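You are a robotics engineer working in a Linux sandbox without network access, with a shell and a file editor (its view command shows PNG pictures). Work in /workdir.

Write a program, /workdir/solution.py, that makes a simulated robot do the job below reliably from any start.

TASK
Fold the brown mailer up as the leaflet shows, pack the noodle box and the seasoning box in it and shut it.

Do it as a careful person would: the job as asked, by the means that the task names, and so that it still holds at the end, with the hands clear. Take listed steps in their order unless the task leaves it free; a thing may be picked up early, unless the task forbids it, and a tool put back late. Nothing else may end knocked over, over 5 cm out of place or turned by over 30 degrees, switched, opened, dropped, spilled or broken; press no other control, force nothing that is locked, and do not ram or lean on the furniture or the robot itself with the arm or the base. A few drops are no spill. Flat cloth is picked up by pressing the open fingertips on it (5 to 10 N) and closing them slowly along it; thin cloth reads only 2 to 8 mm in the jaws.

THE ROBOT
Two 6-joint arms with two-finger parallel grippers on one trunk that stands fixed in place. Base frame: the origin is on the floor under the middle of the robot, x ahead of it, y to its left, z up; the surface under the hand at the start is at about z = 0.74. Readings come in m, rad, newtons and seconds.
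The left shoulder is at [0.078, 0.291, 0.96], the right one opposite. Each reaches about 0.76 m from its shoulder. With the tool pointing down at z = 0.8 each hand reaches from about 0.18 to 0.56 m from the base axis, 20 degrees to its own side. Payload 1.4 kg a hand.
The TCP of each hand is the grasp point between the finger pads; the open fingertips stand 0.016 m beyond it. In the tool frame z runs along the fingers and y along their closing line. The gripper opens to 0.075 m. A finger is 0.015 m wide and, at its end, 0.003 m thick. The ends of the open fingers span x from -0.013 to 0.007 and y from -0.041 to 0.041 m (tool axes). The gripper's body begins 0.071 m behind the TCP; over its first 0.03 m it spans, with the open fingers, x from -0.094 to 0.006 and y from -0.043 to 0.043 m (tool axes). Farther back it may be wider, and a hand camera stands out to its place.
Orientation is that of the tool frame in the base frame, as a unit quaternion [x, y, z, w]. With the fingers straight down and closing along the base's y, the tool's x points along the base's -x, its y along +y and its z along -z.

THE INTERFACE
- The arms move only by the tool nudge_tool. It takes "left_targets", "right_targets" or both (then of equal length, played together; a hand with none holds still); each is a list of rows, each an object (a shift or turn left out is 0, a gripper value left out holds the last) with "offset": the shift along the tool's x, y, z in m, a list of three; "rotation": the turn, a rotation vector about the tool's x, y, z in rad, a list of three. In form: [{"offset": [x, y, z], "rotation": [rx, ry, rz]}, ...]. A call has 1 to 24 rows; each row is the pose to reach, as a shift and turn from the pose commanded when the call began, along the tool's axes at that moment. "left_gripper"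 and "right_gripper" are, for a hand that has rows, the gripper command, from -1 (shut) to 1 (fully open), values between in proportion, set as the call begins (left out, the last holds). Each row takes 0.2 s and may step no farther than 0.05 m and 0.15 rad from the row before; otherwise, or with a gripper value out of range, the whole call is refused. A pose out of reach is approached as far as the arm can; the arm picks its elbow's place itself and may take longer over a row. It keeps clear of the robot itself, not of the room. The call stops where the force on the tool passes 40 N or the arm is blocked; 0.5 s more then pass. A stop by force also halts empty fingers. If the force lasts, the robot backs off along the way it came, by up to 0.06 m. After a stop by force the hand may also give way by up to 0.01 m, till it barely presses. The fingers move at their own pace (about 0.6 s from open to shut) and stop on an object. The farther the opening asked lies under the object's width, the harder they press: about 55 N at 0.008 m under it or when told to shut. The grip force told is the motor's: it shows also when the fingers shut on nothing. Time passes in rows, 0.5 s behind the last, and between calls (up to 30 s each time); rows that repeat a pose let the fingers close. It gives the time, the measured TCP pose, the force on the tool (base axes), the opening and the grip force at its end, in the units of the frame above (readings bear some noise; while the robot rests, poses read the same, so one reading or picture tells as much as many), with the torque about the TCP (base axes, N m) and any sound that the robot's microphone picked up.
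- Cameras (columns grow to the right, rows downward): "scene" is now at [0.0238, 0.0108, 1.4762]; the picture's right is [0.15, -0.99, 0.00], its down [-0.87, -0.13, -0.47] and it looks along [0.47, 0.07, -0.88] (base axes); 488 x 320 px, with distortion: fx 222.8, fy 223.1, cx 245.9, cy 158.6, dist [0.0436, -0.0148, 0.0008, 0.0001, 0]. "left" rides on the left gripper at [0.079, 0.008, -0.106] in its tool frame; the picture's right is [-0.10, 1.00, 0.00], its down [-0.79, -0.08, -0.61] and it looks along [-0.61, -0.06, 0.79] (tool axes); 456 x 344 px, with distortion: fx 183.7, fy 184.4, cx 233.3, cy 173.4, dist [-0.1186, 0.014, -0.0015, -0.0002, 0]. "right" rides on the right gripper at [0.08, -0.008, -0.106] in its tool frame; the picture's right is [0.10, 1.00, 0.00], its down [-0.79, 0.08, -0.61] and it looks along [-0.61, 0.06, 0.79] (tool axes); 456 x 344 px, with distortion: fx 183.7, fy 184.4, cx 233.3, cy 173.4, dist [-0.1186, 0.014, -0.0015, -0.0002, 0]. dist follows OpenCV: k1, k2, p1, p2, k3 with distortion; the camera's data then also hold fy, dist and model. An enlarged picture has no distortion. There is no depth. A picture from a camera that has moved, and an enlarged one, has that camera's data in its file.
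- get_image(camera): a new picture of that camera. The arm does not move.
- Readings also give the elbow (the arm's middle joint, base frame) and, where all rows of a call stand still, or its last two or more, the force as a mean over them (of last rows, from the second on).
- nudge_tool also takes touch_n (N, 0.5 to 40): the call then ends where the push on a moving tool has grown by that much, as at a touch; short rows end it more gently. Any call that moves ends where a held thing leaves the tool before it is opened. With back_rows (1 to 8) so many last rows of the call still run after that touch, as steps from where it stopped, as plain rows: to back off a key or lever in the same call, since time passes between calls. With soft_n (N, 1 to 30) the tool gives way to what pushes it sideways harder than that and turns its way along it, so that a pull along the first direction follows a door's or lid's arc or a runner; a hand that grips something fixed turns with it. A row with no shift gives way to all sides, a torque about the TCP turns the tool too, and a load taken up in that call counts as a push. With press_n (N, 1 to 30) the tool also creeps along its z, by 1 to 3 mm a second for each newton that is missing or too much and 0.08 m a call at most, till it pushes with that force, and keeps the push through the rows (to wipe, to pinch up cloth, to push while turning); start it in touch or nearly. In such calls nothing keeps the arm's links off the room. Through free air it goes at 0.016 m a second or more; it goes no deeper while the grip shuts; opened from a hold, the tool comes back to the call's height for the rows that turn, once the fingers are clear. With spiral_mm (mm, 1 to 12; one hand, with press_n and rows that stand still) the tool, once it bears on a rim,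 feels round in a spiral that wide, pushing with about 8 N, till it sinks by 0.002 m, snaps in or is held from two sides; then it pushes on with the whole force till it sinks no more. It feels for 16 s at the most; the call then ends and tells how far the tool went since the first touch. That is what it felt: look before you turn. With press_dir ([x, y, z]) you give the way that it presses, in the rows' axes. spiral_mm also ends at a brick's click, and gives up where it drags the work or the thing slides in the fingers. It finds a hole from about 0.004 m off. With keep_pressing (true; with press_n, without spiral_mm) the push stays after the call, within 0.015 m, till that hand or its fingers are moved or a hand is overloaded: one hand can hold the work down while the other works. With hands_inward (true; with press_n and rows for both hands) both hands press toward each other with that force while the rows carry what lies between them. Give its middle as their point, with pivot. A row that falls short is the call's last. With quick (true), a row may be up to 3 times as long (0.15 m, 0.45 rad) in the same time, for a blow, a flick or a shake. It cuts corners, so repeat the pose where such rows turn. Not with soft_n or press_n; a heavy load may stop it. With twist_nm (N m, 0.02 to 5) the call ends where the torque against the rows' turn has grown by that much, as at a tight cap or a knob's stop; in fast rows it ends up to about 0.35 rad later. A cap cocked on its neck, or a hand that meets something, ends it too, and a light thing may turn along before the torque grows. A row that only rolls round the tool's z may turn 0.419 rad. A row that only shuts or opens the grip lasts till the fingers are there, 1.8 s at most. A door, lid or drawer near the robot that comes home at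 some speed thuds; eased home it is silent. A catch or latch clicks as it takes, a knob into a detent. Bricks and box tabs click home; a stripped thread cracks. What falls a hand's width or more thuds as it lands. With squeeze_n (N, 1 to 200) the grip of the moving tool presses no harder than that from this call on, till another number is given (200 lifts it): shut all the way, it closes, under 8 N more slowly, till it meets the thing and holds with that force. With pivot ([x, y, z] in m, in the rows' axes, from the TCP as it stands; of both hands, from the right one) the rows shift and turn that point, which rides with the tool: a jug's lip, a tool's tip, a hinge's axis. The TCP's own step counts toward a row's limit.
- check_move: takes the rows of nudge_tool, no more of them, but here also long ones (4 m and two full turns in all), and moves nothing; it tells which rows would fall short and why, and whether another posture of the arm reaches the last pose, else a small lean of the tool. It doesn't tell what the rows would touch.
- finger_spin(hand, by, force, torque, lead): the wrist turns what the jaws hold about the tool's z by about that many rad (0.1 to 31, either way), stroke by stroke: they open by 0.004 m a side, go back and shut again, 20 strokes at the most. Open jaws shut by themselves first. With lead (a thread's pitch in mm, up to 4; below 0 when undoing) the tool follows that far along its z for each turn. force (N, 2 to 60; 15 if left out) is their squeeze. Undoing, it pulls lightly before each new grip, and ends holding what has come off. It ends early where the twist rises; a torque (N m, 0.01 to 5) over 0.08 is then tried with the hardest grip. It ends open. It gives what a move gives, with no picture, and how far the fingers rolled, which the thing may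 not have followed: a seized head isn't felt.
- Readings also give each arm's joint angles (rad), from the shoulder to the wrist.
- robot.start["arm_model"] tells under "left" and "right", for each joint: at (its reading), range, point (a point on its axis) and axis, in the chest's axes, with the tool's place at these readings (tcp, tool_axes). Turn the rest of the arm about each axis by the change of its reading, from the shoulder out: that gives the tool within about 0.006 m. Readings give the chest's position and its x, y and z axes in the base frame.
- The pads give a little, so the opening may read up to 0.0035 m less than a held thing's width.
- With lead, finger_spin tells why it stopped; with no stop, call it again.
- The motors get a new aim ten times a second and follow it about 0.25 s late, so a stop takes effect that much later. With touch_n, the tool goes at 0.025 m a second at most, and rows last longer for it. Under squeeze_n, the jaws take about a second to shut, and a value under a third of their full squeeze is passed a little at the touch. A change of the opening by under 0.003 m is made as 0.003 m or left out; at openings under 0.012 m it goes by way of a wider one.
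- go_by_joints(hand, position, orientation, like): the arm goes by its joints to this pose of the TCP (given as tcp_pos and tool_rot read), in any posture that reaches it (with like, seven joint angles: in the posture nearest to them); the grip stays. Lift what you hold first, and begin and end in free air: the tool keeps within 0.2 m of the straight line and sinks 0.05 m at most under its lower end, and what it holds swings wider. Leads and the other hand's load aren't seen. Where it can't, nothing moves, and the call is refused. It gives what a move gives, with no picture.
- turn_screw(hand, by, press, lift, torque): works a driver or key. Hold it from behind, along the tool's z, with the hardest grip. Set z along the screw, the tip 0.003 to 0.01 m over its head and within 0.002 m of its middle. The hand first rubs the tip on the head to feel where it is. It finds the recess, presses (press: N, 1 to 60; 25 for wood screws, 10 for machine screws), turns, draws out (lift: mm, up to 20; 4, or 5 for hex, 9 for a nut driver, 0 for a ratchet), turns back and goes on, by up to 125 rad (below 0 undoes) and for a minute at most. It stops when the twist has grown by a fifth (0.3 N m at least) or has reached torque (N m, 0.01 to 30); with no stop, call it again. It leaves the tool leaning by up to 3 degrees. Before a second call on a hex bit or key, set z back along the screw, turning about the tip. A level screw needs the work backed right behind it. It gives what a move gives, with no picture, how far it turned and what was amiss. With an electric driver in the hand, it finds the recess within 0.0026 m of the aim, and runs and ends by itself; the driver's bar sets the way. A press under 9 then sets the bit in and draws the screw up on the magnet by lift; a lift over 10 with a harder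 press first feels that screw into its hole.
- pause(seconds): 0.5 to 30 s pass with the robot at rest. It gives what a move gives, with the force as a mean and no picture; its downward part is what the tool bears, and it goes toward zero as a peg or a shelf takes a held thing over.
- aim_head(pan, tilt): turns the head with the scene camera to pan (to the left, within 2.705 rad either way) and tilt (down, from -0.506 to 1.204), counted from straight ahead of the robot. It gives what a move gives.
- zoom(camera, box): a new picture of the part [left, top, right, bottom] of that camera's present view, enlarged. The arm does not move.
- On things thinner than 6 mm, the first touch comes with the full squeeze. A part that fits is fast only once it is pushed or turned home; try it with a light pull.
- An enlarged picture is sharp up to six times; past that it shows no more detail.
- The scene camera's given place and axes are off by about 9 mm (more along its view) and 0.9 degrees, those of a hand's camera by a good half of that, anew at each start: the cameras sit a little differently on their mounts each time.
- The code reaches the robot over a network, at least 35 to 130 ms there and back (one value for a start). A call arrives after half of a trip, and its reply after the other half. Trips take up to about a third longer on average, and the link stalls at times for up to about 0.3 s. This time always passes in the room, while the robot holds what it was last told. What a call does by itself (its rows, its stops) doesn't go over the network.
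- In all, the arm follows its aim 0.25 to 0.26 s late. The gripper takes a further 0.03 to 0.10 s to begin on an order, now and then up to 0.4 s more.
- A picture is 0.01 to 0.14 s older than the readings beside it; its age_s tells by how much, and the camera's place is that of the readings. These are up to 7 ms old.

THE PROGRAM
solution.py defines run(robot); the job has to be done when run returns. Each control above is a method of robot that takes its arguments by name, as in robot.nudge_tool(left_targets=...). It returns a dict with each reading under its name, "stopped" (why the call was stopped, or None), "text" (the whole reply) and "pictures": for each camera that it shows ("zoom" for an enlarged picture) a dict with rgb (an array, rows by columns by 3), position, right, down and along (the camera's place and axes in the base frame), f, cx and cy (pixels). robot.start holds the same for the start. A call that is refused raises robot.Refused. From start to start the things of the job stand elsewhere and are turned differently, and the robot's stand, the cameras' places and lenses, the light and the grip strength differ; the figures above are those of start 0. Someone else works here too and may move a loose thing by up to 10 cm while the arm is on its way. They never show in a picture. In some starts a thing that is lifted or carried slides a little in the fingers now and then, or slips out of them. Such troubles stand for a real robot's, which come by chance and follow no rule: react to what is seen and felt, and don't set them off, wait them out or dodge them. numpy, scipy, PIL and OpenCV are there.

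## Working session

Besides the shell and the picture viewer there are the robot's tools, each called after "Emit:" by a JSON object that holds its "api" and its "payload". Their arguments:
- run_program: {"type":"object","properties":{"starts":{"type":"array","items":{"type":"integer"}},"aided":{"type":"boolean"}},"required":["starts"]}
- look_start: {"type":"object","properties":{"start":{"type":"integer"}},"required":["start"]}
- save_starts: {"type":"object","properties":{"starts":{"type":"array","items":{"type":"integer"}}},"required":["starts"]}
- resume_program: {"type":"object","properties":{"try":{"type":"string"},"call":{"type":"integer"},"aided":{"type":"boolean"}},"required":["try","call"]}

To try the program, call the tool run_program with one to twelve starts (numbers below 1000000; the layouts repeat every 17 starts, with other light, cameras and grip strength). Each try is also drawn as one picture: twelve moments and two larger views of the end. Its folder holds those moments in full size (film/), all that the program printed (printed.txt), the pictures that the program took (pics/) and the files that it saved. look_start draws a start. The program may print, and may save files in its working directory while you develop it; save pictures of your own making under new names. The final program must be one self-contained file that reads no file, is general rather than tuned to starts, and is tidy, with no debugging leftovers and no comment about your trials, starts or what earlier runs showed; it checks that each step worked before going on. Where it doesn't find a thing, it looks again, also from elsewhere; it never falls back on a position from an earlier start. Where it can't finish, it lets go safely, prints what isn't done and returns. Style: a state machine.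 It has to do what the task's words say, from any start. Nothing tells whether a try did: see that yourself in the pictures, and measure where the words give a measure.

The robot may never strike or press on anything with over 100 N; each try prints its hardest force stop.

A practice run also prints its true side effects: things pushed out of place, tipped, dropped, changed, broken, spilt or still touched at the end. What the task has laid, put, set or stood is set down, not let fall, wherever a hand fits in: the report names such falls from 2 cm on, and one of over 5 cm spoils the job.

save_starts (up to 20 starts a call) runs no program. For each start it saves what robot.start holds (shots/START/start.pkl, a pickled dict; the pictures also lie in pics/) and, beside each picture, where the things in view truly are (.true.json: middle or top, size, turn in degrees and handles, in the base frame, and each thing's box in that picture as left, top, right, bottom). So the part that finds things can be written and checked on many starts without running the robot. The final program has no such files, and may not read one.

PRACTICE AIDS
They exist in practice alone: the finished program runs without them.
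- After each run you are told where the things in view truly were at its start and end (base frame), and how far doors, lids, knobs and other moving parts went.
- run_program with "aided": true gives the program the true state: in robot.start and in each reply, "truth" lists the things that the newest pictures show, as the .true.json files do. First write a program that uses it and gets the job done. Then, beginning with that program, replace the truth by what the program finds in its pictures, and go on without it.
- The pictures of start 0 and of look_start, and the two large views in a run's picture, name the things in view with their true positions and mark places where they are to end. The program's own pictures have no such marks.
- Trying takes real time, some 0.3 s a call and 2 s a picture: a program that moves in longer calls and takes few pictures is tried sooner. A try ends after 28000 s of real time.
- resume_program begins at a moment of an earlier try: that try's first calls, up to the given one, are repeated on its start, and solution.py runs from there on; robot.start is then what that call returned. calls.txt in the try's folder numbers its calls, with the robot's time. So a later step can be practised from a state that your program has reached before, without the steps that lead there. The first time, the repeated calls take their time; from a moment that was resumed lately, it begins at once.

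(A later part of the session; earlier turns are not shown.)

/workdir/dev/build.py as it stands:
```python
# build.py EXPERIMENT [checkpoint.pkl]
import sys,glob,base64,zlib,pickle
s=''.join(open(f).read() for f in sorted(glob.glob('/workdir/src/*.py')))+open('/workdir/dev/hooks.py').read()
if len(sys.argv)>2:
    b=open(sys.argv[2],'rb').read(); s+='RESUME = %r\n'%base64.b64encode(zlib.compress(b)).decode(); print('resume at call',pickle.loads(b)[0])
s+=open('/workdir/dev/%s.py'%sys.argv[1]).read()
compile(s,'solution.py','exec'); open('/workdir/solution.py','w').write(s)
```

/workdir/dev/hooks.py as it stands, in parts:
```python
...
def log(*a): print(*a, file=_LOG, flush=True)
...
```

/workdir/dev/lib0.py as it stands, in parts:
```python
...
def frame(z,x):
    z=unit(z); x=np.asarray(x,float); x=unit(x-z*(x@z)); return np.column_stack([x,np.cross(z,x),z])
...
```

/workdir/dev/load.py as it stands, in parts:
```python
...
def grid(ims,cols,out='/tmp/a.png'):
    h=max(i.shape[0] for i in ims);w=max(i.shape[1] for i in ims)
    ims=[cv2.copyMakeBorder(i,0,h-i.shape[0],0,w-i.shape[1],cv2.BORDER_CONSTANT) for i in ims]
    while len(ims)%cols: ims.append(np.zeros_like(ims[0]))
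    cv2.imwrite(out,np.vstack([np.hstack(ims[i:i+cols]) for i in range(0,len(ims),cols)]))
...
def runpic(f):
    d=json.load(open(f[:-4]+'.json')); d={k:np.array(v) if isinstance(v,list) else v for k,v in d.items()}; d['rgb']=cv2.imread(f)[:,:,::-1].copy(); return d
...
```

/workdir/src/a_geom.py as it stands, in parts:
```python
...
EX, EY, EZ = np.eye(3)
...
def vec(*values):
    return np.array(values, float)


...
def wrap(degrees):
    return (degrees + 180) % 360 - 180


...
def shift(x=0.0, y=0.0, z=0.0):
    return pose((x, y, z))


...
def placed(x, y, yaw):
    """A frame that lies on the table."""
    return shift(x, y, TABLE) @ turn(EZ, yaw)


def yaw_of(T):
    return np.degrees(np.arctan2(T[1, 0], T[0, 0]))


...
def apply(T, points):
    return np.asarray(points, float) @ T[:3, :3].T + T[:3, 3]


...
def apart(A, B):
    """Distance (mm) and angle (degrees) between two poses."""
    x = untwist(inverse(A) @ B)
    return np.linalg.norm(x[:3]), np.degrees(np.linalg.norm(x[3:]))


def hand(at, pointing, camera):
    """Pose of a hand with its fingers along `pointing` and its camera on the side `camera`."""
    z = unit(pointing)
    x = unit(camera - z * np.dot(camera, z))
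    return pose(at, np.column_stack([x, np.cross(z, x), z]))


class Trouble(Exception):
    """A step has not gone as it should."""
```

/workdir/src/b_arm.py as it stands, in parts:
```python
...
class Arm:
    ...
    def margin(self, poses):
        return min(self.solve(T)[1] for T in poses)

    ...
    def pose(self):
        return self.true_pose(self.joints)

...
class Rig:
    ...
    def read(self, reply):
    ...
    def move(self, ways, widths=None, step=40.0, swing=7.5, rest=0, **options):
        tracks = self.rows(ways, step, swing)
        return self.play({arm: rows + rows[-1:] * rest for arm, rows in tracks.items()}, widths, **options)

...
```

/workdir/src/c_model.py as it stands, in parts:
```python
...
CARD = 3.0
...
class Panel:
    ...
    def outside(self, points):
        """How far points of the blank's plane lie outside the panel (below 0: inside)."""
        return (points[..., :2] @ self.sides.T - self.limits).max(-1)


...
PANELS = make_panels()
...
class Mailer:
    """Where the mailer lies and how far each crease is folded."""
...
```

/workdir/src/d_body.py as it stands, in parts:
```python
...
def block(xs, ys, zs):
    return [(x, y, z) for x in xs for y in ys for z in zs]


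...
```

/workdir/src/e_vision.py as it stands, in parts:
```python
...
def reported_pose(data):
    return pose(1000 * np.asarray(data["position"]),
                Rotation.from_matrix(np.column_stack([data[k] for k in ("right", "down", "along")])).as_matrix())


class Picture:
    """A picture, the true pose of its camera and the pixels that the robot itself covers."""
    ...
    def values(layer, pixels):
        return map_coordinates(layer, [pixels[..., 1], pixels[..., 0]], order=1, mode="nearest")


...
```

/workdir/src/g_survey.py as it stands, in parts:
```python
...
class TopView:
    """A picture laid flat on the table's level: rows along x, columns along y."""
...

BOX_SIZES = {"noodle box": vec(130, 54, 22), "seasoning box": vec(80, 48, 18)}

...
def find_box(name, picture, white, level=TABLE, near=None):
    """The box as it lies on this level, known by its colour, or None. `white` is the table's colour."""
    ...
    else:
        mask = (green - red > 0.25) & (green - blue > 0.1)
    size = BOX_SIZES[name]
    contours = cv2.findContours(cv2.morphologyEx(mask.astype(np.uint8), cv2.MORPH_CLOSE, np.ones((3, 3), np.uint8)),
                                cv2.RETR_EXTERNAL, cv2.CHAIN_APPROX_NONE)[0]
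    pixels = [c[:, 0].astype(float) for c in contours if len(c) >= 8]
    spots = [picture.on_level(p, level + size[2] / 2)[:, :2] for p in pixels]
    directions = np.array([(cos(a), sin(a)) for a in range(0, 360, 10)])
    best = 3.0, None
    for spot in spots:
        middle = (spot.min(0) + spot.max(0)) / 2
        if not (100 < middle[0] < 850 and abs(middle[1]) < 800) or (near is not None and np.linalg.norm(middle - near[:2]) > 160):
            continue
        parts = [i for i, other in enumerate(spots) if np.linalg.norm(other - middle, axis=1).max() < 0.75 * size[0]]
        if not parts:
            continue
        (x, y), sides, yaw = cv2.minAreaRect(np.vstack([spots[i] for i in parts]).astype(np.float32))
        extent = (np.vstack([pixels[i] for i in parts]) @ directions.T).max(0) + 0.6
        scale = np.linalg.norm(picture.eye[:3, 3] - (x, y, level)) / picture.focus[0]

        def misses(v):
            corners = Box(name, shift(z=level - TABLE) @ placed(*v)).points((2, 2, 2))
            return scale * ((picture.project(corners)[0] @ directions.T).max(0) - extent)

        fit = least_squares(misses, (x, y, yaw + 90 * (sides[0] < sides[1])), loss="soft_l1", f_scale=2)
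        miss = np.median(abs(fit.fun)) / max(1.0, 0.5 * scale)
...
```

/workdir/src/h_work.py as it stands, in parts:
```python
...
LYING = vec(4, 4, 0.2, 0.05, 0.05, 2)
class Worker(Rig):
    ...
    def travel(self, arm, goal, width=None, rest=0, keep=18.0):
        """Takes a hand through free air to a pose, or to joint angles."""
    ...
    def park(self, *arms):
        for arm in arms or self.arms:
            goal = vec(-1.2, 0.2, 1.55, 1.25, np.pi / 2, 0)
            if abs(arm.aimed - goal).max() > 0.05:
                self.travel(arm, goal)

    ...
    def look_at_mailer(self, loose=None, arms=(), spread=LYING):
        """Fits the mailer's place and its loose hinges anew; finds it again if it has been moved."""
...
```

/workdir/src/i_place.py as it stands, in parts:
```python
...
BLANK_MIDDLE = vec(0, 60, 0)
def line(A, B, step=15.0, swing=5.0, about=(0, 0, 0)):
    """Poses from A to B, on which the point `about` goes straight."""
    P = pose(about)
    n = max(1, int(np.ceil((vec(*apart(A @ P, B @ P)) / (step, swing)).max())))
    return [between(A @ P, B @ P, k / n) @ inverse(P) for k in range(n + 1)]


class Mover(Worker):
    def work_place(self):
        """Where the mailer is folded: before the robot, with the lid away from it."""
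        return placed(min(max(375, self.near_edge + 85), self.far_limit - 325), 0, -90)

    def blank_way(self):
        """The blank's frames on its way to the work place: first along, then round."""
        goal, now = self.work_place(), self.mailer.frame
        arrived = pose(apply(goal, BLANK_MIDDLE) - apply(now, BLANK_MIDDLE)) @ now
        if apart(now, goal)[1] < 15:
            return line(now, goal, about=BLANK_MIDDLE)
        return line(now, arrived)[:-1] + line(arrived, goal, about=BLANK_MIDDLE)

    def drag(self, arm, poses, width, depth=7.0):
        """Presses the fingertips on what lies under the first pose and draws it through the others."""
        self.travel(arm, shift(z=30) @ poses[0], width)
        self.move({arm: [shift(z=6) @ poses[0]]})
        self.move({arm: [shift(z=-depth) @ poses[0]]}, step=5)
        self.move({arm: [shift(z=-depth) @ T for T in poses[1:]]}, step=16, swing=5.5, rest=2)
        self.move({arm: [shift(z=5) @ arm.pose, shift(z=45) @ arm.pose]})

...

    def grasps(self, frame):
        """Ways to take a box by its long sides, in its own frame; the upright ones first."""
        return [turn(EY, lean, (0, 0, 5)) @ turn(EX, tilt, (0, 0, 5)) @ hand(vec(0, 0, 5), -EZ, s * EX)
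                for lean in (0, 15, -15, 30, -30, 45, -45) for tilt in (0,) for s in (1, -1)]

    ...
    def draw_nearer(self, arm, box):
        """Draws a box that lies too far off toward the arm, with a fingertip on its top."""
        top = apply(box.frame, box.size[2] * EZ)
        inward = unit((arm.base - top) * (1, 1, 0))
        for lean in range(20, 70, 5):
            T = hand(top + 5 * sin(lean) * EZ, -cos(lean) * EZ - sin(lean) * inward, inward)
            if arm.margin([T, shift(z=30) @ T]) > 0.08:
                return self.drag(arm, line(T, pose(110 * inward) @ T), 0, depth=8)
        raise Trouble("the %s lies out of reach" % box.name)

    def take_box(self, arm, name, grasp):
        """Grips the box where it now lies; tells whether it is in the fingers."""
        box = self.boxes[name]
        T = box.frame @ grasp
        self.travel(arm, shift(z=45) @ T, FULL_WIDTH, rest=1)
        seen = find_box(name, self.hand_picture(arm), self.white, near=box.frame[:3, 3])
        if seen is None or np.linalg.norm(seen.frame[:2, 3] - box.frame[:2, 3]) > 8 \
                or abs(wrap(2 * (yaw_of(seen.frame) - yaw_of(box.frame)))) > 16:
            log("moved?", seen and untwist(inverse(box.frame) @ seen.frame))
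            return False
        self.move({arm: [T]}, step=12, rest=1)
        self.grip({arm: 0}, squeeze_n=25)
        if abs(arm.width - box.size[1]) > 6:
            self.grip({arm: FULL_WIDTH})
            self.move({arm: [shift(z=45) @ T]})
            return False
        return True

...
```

View /tmp/m1.png

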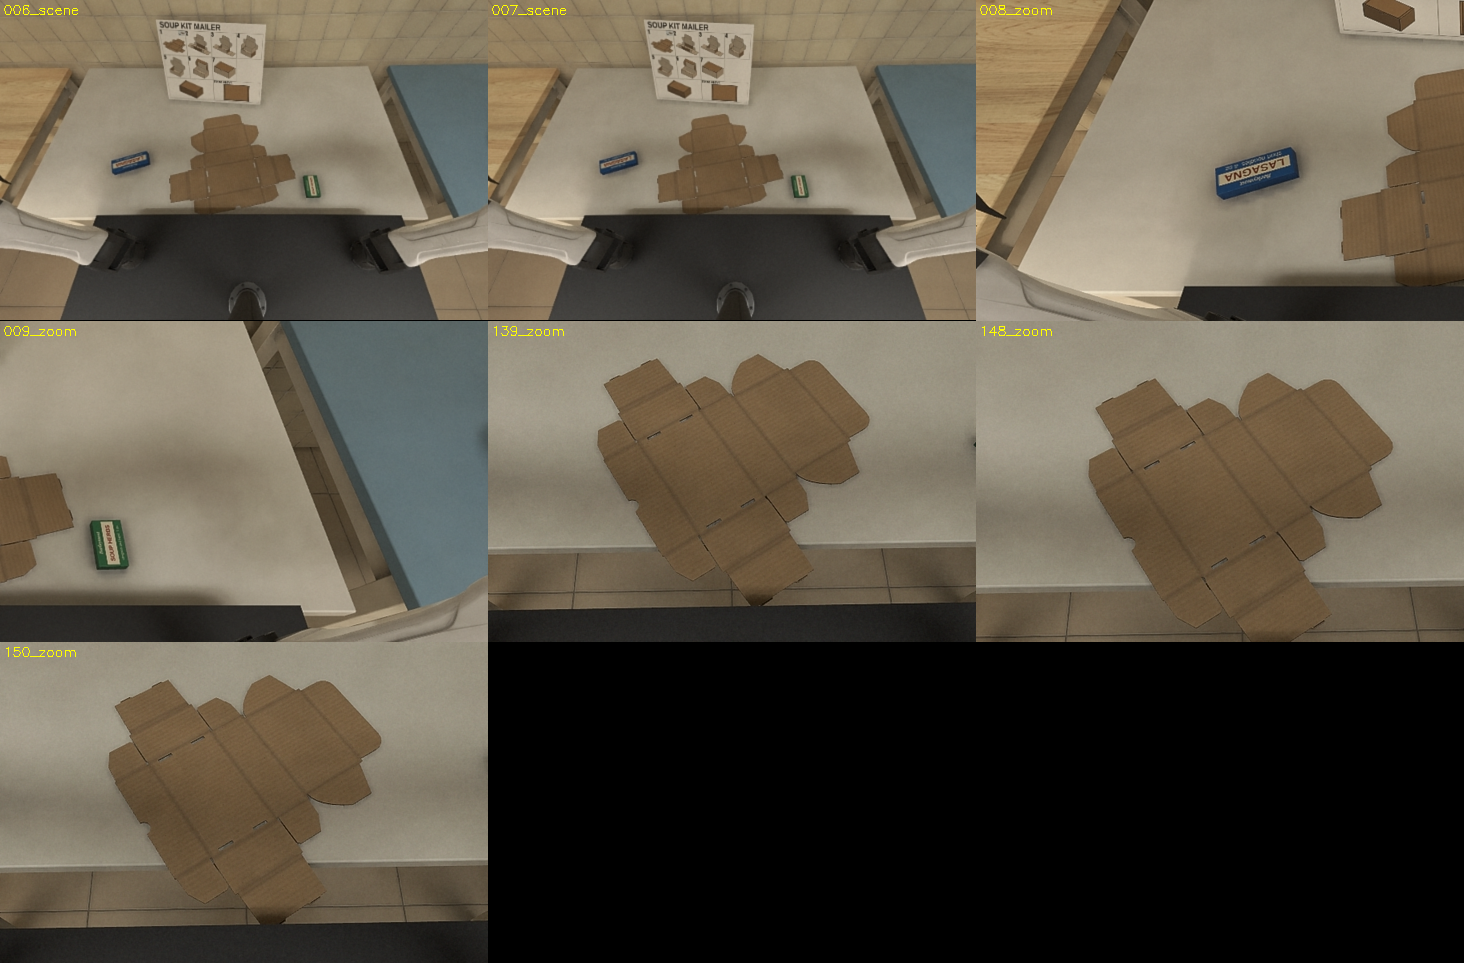

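```bash
cd /workdir && cat > /tmp/t.py <<'EOF'
exec(open('/workdir/dev/load.py').read())
d=runpic('/workdir/runs/018_start10/pics/007_scene.png'); tv=TopView(Picture(d,reported_pose(d)))
ims=[]
for f,n in(('018_start10/pics/008_zoom','noodle box'),('018_start10/pics/009_zoom','seasoning box')):
    d=runpic('/workdir/runs/%s.png'%f); p=Picture(d,reported_pose(d)); red,green,blue=np.moveaxis(p.colour-tv.table_colour,2,0)
    m=(blue - red > 0.45) & (blue - green > 0.15) if n[0]=='n' else (green - red > 0.25) & (green - blue > 0.1)
    im=p.rgb[:,:,::-1].copy(); im2=im.copy(); im2[m]=(0,0,255); b=find_box(n,p,tv.table_colour); print(b and b.frame[:3,3])
    c=(slice(135,210),slice(225,340)) if n[0]=='n' else (slice(185,260),slice(80,195))
    ims+=[cv2.resize(i[c],None,fx=6,fy=6,interpolation=cv2.INTER_NEAREST) for i in(im,im2)]
grid(ims,2)
EOF
python3 /tmp/t.py
```

```text
None
[ 283.32 -237.29  740.  ]
```

View /tmp/a.png

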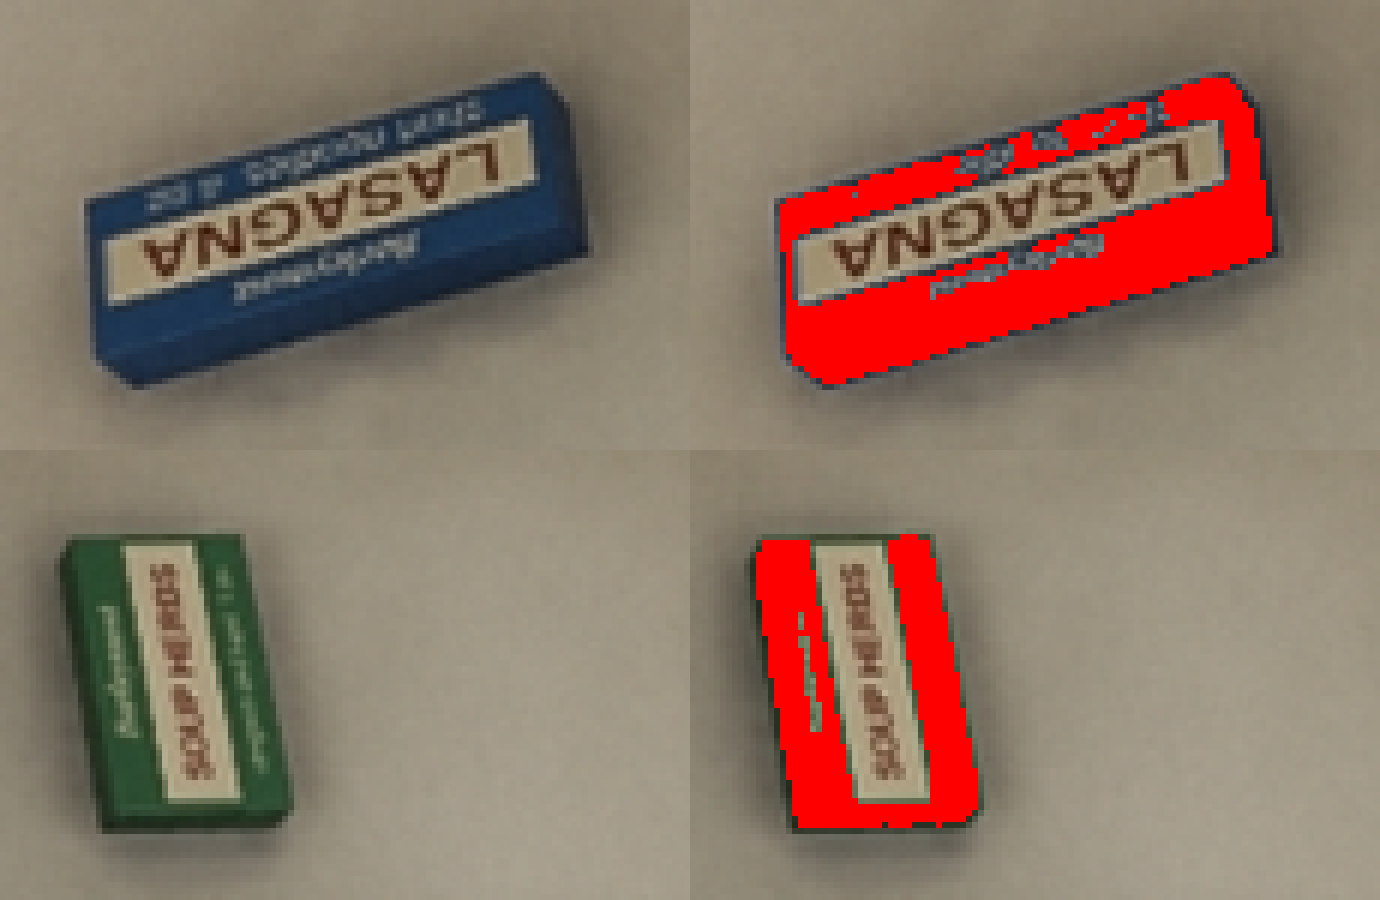

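```bash
cd /workdir && python3 - <<'EOF'
s=open('src/g_survey.py').read()
s=s.replace(".max(0) + 0.6",".max(0) + 1.1").replace("best = 3.0, None","best = 4.5, None")
open('src/g_survey.py','w').write(s)
s=open('src/i_place.py').read()
a=s.index('    def drag(self'); b=s.index('    def grasps(self')
s=s[:a]+'''    def drag(self, ways, depth=7.0):
        """Presses shut fingertips on what lies under their first poses and draws it through the others."""
        for arm, way in ways.items():
            self.travel(arm, shift(z=30) @ way[0], 0)
        self.move({arm: [shift(z=z) @ way[0] for z in (14, 6, 1, -3, -depth)] for arm, way in ways.items()})
        self.move({arm: [shift(z=-depth) @ T for T in way[1:]] for arm, way in ways.items()}, step=18, rest=2)
        self.move({arm: [shift(z=5) @ arm.pose, shift(z=45) @ arm.pose] for arm in ways})

    def track(self, arm, spot, way, both):
        """The poses of a fingertip that stays on this spot of the blank, as far along its way as it can."""
        poses = []
        for frame in way:
            at = apply(frame, (*spot, CARD))
            T = hand(at, -EZ, arm.base - at)
            if at[0] < max(self.near_edge + 35, 265) or (both and arm.side * at[1] < 70) or arm.margin([T, shift(z=45) @ T]) < 0.08:
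                break
            poses.append(T)
        return poses

    def stroke(self, way):
        """Tracks for one hand that draws the blank along, or for two that also turn it."""
        spots = [p for p in np.array(block(range(-210, 211, 15), range(-105, 280, 15), (0,)))[:, :2]
                 if all(min(panel.outside(p + d) for panel in PANELS.values()) < 0
                        for d in 17 * vec((1, 1), (1, -1), (-1, 1), (-1, -1)))]
        off = [np.linalg.norm(spot - BLANK_MIDDLE[:2]) for spot in spots]
        if np.linalg.norm(apply(way[0], BLANK_MIDDLE) - apply(way[-1], BLANK_MIDDLE)) > 60:
            way = [T for T in way if apart(T, way[0])[1] < 15]
            tracks = [(self.track(arm, spot, way, False), r, arm) for arm in self.arms
                      for spot, r in zip(spots, off) if r < 130]
            poses, _, arm = max(tracks, key=lambda t: len(t[0]) - t[1] / 15)
            ways = {arm: poses}
        else:
            ways = {arm: max(((self.track(arm, spot, way, True), r) for spot, r in zip(spots, off) if r > 100),
                             key=lambda t: len(t[0]) + min(t[1], 170) / 100)[0] for arm in self.arms}
        count = min(len(poses) for poses in ways.values())
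        if count < 2:
            raise Trouble("no hand can slide the blank")
        return {arm: poses[:count] for arm, poses in ways.items()}, way[count - 1]

    def slide_blank(self):
        for _ in range(9):
            far, turned = apart(self.mailer.frame, self.work_place())
            if far < 12 and turned < 3:
                return
            ways, reached = self.stroke(self.blank_way())
            self.drag(ways)
            self.mailer = Mailer(reached)
            self.park()
            self.look_at_mailer(spread=LYING * 3)
            log("stroke", [a.name for a in ways], reached[:2, 3], yaw_of(reached), self.mailer.frame[:2, 3], yaw_of(self.mailer.frame))
        raise Trouble("the blank does not come to the work place")

'''+s[b:]
s=s.replace("self.drag(arm, line(T, pose(110 * inward) @ T), 0, depth=8)","self.drag({arm: line(T, pose(110 * inward) @ T)}, depth=8)")
a=s.index('        if seen is None or'); b=s.index('        self.move({arm: [T]}, step=12')
s=s[:a]+'''        turned = seen and wrap(2 * (yaw_of(seen.frame) - yaw_of(box.frame))) / 2
        log("box by hand", seen and seen.frame[:2, 3] - box.frame[:2, 3], turned)
        if seen is None or np.linalg.norm(seen.frame[:2, 3] - box.frame[:2, 3]) > 25 or abs(turned) > 10:
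            return False
        box.frame = placed(*seen.frame[:2, 3], yaw_of(box.frame) + turned)
        T = box.frame @ grasp
        self.move({arm: [shift(z=35) @ T]})
'''+s[b:]
open('src/i_place.py','w').write(s)
EOF
python3 dev/build.py x2
```

```text
(no output)
```

Emit:
{"api": "run_program", "payload": {"starts": [1,10,14], "aided": true}}

```text
start 1: the program ran to its end; ended at 238 s after 113 calls; force stops 0; side effects: none; picture: runs/019_start1/film.png
truly, at the start (base frame, m): brown mailer middle [0.476, -0.102, 0.741], turned -154.0 degrees; noodle box middle [0.371, 0.34, 0.751], turned 82.0 degrees; brown mailer inside top [0.478, -0.106, 0.743], turned -154.0 degrees; seasoning box middle [0.447, -0.473, 0.749], turned -58.0 degrees; brown mailer right back ear middle [0.407, -0.236, 0.741], turned to 0.0 degrees (shut 90.0, open 0.0); brown mailer right inner wall middle [0.297, -0.19, 0.741], turned to 0.0 degrees (shut 90.0, open 0.0); brown mailer right wall top middle [0.328, -0.175, 0.741], turned to -0.0 degrees (shut 90.0, open 0.0); brown mailer right outer wall middle [0.359, -0.16, 0.741], turned to -0.0 degrees (shut 90.0, open 0.0); brown mailer right lid wing middle [0.456, -0.313, 0.741], turned to 0.0 degrees (shut 90.0, open 0.0); brown mailer right front ear middle [0.328, -0.076, 0.741], turned to -0.0 degrees (shut 90.0, open 0.0); brown mailer back wall middle [0.516, -0.184, 0.741], turned to -0.0 degrees (shut 90.0, open 0.0); brown mailer lid middle [0.555, -0.263, 0.741], turned to -0.0 degrees (shut 90.0, open 0.0); brown mailer tuck flap middle [0.593, -0.34, 0.741], turned to -0.0 degrees (shut 90.0, open 0.0); brown mailer front wall middle [0.436, -0.022, 0.741], turned to 0.0 degrees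 (shut 90.0, open 0.0); brown mailer left back ear middle [0.624, -0.129, 0.741], turned to 0.0 degrees (shut 90.0, open 0.0); brown mailer left lid wing middle [0.654, -0.215, 0.741], turned to 0.0 degrees (shut 90.0, open 0.0)
truly, at the end (base frame, m): brown mailer middle [0.375, 0.003, 0.742], turned -95.0 degrees; noodle box middle [0.378, 0.471, 0.751], turned 0.0 degrees; brown mailer inside top [0.379, 0.003, 0.743], turned -95.0 degrees; seasoning box middle [0.447, -0.473, 0.749], turned -58.0 degrees
truly, parts that move: brown mailer right back ear turns from 90 (shut) to 0 (open) degrees: 0 at the start, 0 to 0.1 on the way, 0.1 at the end; brown mailer right inner wall turns from 90 (shut) to 0 (open) degrees: 0 at the start, 0 to 0.3 on the way, 0.3 at the end; brown mailer right wall top turns from 90 (shut) to 0 (open) degrees: -0 at the start, -0.2 to 0.2 on the way, 0.2 at the end; brown mailer right outer wall turns from 90 (shut) to 0 (open) degrees: -0 at the start, -0.1 to -0 on the way, -0 at the end; brown mailer right lid wing turns from 90 (shut) to 0 (open) degrees: 0 at the start, 0 to 0.2 on the way, 0.2 at the end; brown mailer right front ear turns from 90 (shut) to 0 (open) degrees: -0 at the start, -0 to 0.2 on the way, 0.2 at the end; brown mailer back wall turns from 90 (shut) to 0 (open) degrees: -0 at the start, -0.1 to -0 on the way, -0 at the end; brown mailer lid turns from 90 (shut) to 0 (open) degrees: -0 at the start, -0 to -0 on the way, 0 at the end

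start 10: the program ran to its end; ended at 257 s after 128 calls; force stops 0; side effects: none; picture: runs/019_start10/film.png
truly, at the start (base frame, m): brown mailer middle [0.329, 0.057, 0.741], turned -78.0 degrees; noodle box middle [0.385, 0.446, 0.751], turned 109.0 degrees; brown mailer inside top [0.333, 0.058, 0.743], turned -78.0 degrees; seasoning box middle [0.288, -0.23, 0.749], turned 1.0 degrees; brown mailer right outer wall middle [0.355, -0.07, 0.741], turned to -0.0 degrees (shut 90.0, open 0.0); brown mailer right wall top middle [0.362, -0.104, 0.741], turned to 0.0 degrees (shut 90.0, open 0.0); brown mailer left back ear middle [0.392, 0.194, 0.741], turned to 0.0 degrees (shut 90.0, open 0.0); brown mailer right front ear middle [0.266, -0.079, 0.741], turned to -0.0 degrees (shut 90.0, open 0.0); brown mailer left wall top middle [0.296, 0.219, 0.741], turned to 0.0 degrees (shut 90.0, open 0.0); brown mailer left outer wall middle [0.303, 0.185, 0.741], turned to -0.0 degrees (shut 90.0, open 0.0); brown mailer left inner wall middle [0.289, 0.252, 0.741], turned to 0.0 degrees (shut 90.0, open 0.0); brown mailer right inner wall middle [0.369, -0.138, 0.741], turned to 0.0 degrees (shut 90.0, open 0.0); brown mailer right back ear middle [0.441, -0.044, 0.741], turned to 0.0 degrees (shut 90.0, open 0.0); brown mailer left lid wing middle [0.484, 0.201, 0.741], turned to 0.0 degrees (shut 90.0, open 0.0); brown mailer front wall middle [0.241, 0.039, 0.741], turned to 0.0 degrees (shut 90.0, open 0.0); brown mailer left front ear middle [0.218, 0.158, 0.741], turned to -0.0 degrees (shut 90.0, open 0.0)
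truly, at the end (base frame, m): brown mailer middle [0.35, 0.01, 0.742], turned -85.0 degrees; noodle box middle [0.397, 0.472, 0.751], turned 179.0 degrees; brown mailer inside top [0.354, 0.01, 0.743], turned -85.0 degrees; seasoning box middle [0.304, -0.45, 0.749], turned 0.0 degrees
truly, parts that move: brown mailer right outer wall turns from 90 (shut) to 0 (open) degrees: -0 at the start, -0 to -0 on the way, 0 at the end; brown mailer right wall top turns from 90 (shut) to 0 (open) degrees: 0 at the start, 0 to 0 on the way, -0 at the end; brown mailer left back ear turns from 90 (shut) to 0 (open) degrees: 0 at the start, 0 to 0.1 on the way, 0.1 at the end; brown mailer right front ear turns from 90 (shut) to 0 (open) degrees: -0 at the start, -0 to 0.1 on the way, 0 at the end; brown mailer left wall top turns from 90 (shut) to 0 (open) degrees: 0 at the start, -0.1 to 0 on the way, -0.1 at the end; brown mailer left outer wall turns from 90 (shut) to 0 (open) degrees: -0 at the start, -0 to -0 on the way, 0 at the end; brown mailer left inner wall turns from 90 (shut) to 0 (open) degrees: 0 at the start, 0 to 0.1 on the way, 0.1 at the end; brown mailer right inner wall turns from 90 (shut) to 0 (open) degrees: 0 at the start, 0 to 0 on the way, -0 at the end

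start 14: the program ran to its end; ended at 308 s after 148 calls; force stops 0; side effects: none; picture: runs/019_start14/film.png
truly, at the start (base frame, m): brown mailer middle [0.418, 0.219, 0.741], turned 57.0 degrees; noodle box middle [0.36, 0.563, 0.751], turned -179.0 degrees; brown mailer inside top [0.414, 0.221, 0.743], turned 57.0 degrees; seasoning box middle [0.478, -0.186, 0.749], turned -96.0 degrees; brown mailer right lid wing middle [0.328, 0.41, 0.741], turned to 0.0 degrees (shut 90.0, open 0.0); brown mailer tuck flap middle [0.197, 0.365, 0.741], turned to -0.0 degrees (shut 90.0, open 0.0); brown mailer lid middle [0.268, 0.318, 0.741], turned to -0.0 degrees (shut 90.0, open 0.0); brown mailer right back ear middle [0.41, 0.369, 0.741], turned to 0.0 degrees (shut 90.0, open 0.0); brown mailer back wall middle [0.342, 0.269, 0.741], turned to -0.0 degrees (shut 90.0, open 0.0)
truly, at the end (base frame, m): brown mailer middle [0.297, 0.008, 0.742], turned -87.0 degrees; noodle box middle [0.36, 0.563, 0.751], turned -179.0 degrees; brown mailer inside top [0.301, 0.009, 0.743], turned -87.0 degrees; seasoning box middle [0.477, -0.443, 0.749], turned -179.0 degrees
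truly, parts that move: brown mailer right lid wing turns from 90 (shut) to 0 (open) degrees: 0 at the start, 0 to 0.3 on the way, 0 at the end; brown mailer tuck flap turns from 90 (shut) to 0 (open) degrees: -0 at the start, -0 to 0.3 on the way, 0.3 at the end; brown mailer lid turns from 90 (shut) to 0 (open) degrees: -0 at the start, -0 to 0.1 on the way, 0 at the end; brown mailer right back ear turns from 90 (shut) to 0 (open) degrees: 0 at the start, 0 to 0.3 on the way, 0.3 at the end; brown mailer back wall turns from 90 (shut) to 0 (open) degrees: -0 at the start, -0.2 to -0 on the way, -0 at the end; brown mailer right outer wall turns from 90 (shut) to 0 (open) degrees: -0 at the start, -0.1 to -0 on the way, 0 at the end; brown mailer right wall top turns from 90 (shut) to 0 (open) degrees: 0 at the start, -0.2 to 0.5 on the way, -0.2 at the end; brown mailer right inner wall turns from 90 (shut) to 0 (open) degrees: 0 at the start, 0 to 0.3 on the way, 0.3 at the end
```

```bash
cd /workdir; for d in runs/019*; do echo "--- $d"; cat $d/log.txt | cut -c1-200; done
```

```text
--- runs/019_start1
#32 54s cal [ 485.6 -102.3] -153.4 {'n': ([377.0, 342.0], 83), 's': ([466.0, -481.0], 123)} M[476, -102, 741] y-154.0 t0 
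295.0 -735.0 640.0 800.0 9
== checkpoint cal call 32 t 54 M[476, -102, 741] y-154.0 t0 
box by hand [-3.4 -0.4] -0.36138463039748103
#45 72s room [ 485.6 -102.3] -153.4 {'n': ([384.0, 468.0], 1), 's': ([460.0, -473.0], 122)} M[476, -102, 741] y-154.0 t0 
== checkpoint room call 45 t 72 M[476, -102, 741] y-154.0 t0 
stroke ['right'] [400.4  45.1] -138.74733089747625 [441.2  -6.1] -152.46609645302274
stroke ['right'] [399.9  44.6] -138.05084342540212 [428.7  20.3] -152.1523780374568
stroke ['left', 'right'] [380.   0.] -90.0 [387.4  12.2] -114.92670974761657
stroke ['left', 'right'] [380.  -0.] -90.0 [389.3   4.9] -98.41960809528145
stroke ['left', 'right'] [380.   0.] -90.0 [386.5   3.1] -96.01978011763808
stroke ['left', 'right'] [380.   0.] -90.0 [384.6   2.5] -94.90316096340985
stroke ['left', 'right'] [380.  -0.] -90.0 [384.3   2. ] -94.44448161986314
stroke ['left', 'right'] [380.   0.] -90.0 [384.1   1.9] -94.3520442496771
stroke ['left', 'right'] [380.   0.] -90.0 [384.2   1.7] -94.16246269968364
Traceback (most recent call last):
  File "solution.py", line 1304, in run
    w.slide_blank(); rep(w,'slid')
    ~~~~~~~~~~~~~^^
  File "solution.py", line 1151, in slide_blank
    raise Trouble("the blank does not come to the work place")
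<run_path>.Trouble: the blank does not come to the work place

268.7421627044678 12.413263415
--- runs/019_start10
#34 58s cal [333.9  54.9] -78.5 {'n': ([376.0, 436.0], 109), 's': ([282.0, -237.0], 1)} M[329, 57, 741] y-78.0 t0 
225.0 -590.0 745.0 675.0 11
== checkpoint cal call 34 t 58 M[329, 57, 741] y-78.0 t0 
box by hand [0.8 1.3] -0.12923389069585767
box by hand [-0.8  1.5] 0.720215244795952
#58 94s room [333.9  54.9] -78.5 {'n': ([402.0, 468.0], 180), 's': ([309.0, -452.0], 179)} M[329, 57, 741] y-78.0 t0 
== checkpoint room call 58 t 94 M[329, 57, 741] y-78.0 t0 
stroke ['left'] [350.  -0.] -90.0 [346.1  14.5] -79.08720190707706
stroke ['left', 'right'] [350.   0.] -90.0 [349.7  12.1] -81.11868276173075
stroke ['left', 'right'] [350.   0.] -90.0 [351.4  10.7] -82.34966131536379
stroke ['left', 'right'] [350.   0.] -90.0 [352.9   9.6] -83.2646428401111
stroke ['left', 'right'] [350.   0.] -90.0 [353.6   8.6] -83.96345712070566
stroke ['left', 'right'] [350.   0.] -90.0 [353.7   8.5] -84.10411760706835
stroke ['left', 'right'] [350.   0.] -90.0 [354.    8.2] -84.26859062423561
stroke ['left', 'right'] [350.  -0.] -90.0 [354.    8.2] -84.29618992623978
stroke ['left', 'right'] [350.  -0.] -90.0 [354.5   7.8] -84.68291050823929
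Traceback (most recent call last):
  File "solution.py", line 1304, in run
    w.slide_blank(); rep(w,'slid')
    ~~~~~~~~~~~~~^^
  File "solution.py", line 1151, in slide_blank
    raise Trouble("the blank does not come to the work place")
<run_path>.Trouble: the blank does not come to the work place

283.39818501472473 13.635275528
--- runs/019_start14
#32 49s cal [412.7 209. ] 55.8 {'n': ([354.0, 568.0], 0), 's': ([477.0, -191.0], 84)} M[418, 219, 741] y57.0 t0 
230.0 -550.0 745.0 615.0 9
== checkpoint cal call 32 t 49 M[418, 219, 741] y57.0 t0 
box by hand [-3.   1.9] 0.08403660278824532
#45 70s room [412.7 209. ] 55.8 {'n': ([360.0, 554.0], -180), 's': ([464.0, -454.0], 0)} M[418, 219, 741] y57.0 t0 
== checkpoint room call 45 t 70 M[418, 219, 741] y57.0 t0 
stroke ['left'] [389.5 -45.1] 41.22611149406827 [405.8  75. ] 54.151656364610986
stroke ['left'] [388.  -46.5] 39.23941605103054 [404.2  15. ] 53.827764600530855
stroke ['left', 'right'] [333.9 -57.8] -15.606328654897817 [374.1 -57.6] 6.427759753681325
stroke ['left', 'right'] [290.2  -5. ] -85.17861201231594 [304.7 -44.2] -49.1103911464381
stroke ['left', 'right'] [290.   0.] -90.00000000000001 [280.6  -9.1] -77.51238198327798
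stroke ['left', 'right'] [290.   0.] -90.0 [286.6  -2.1] -84.48695837755115
stroke ['left', 'right'] [290.  -0.] -90.0 [288.9  -0.1] -86.4455187755961
stroke ['left', 'right'] [290.  -0.] -90.0 [289.2   0. ] -87.367928280597
#107 233s slid [289.2   0. ] -87.4 {'n': ([360.0, 554.0], -180), 's': ([464.0, -454.0], 0)} M[297, 8, 742] y-87.0 t0 
#146 307s cal2 [289.7   2.1] -87.4 {'n': ([360.0, 554.0], -180), 's': ([464.0, -454.0], 0)} M[297, 8, 742] y-87.0 t0 
28 [-0.5 -0.1  0.7 -0.1 -0.3  0.7 -0.5 -0.3] [1.  2.3 1.4 1.9 1.6 2.6 4.3 2.5 3.9 1.7 3.5 2.5 2.4 2.5 2.6 2.1 2.5 1.3 1.3 3.4 2.4 1.8 1.7 2.  1.8 2.  2.1 3.2]
== checkpoint flat call 148 t 307 M[297, 8, 742] y-87.0 t0 
356.1769154071808 22.839860323
```

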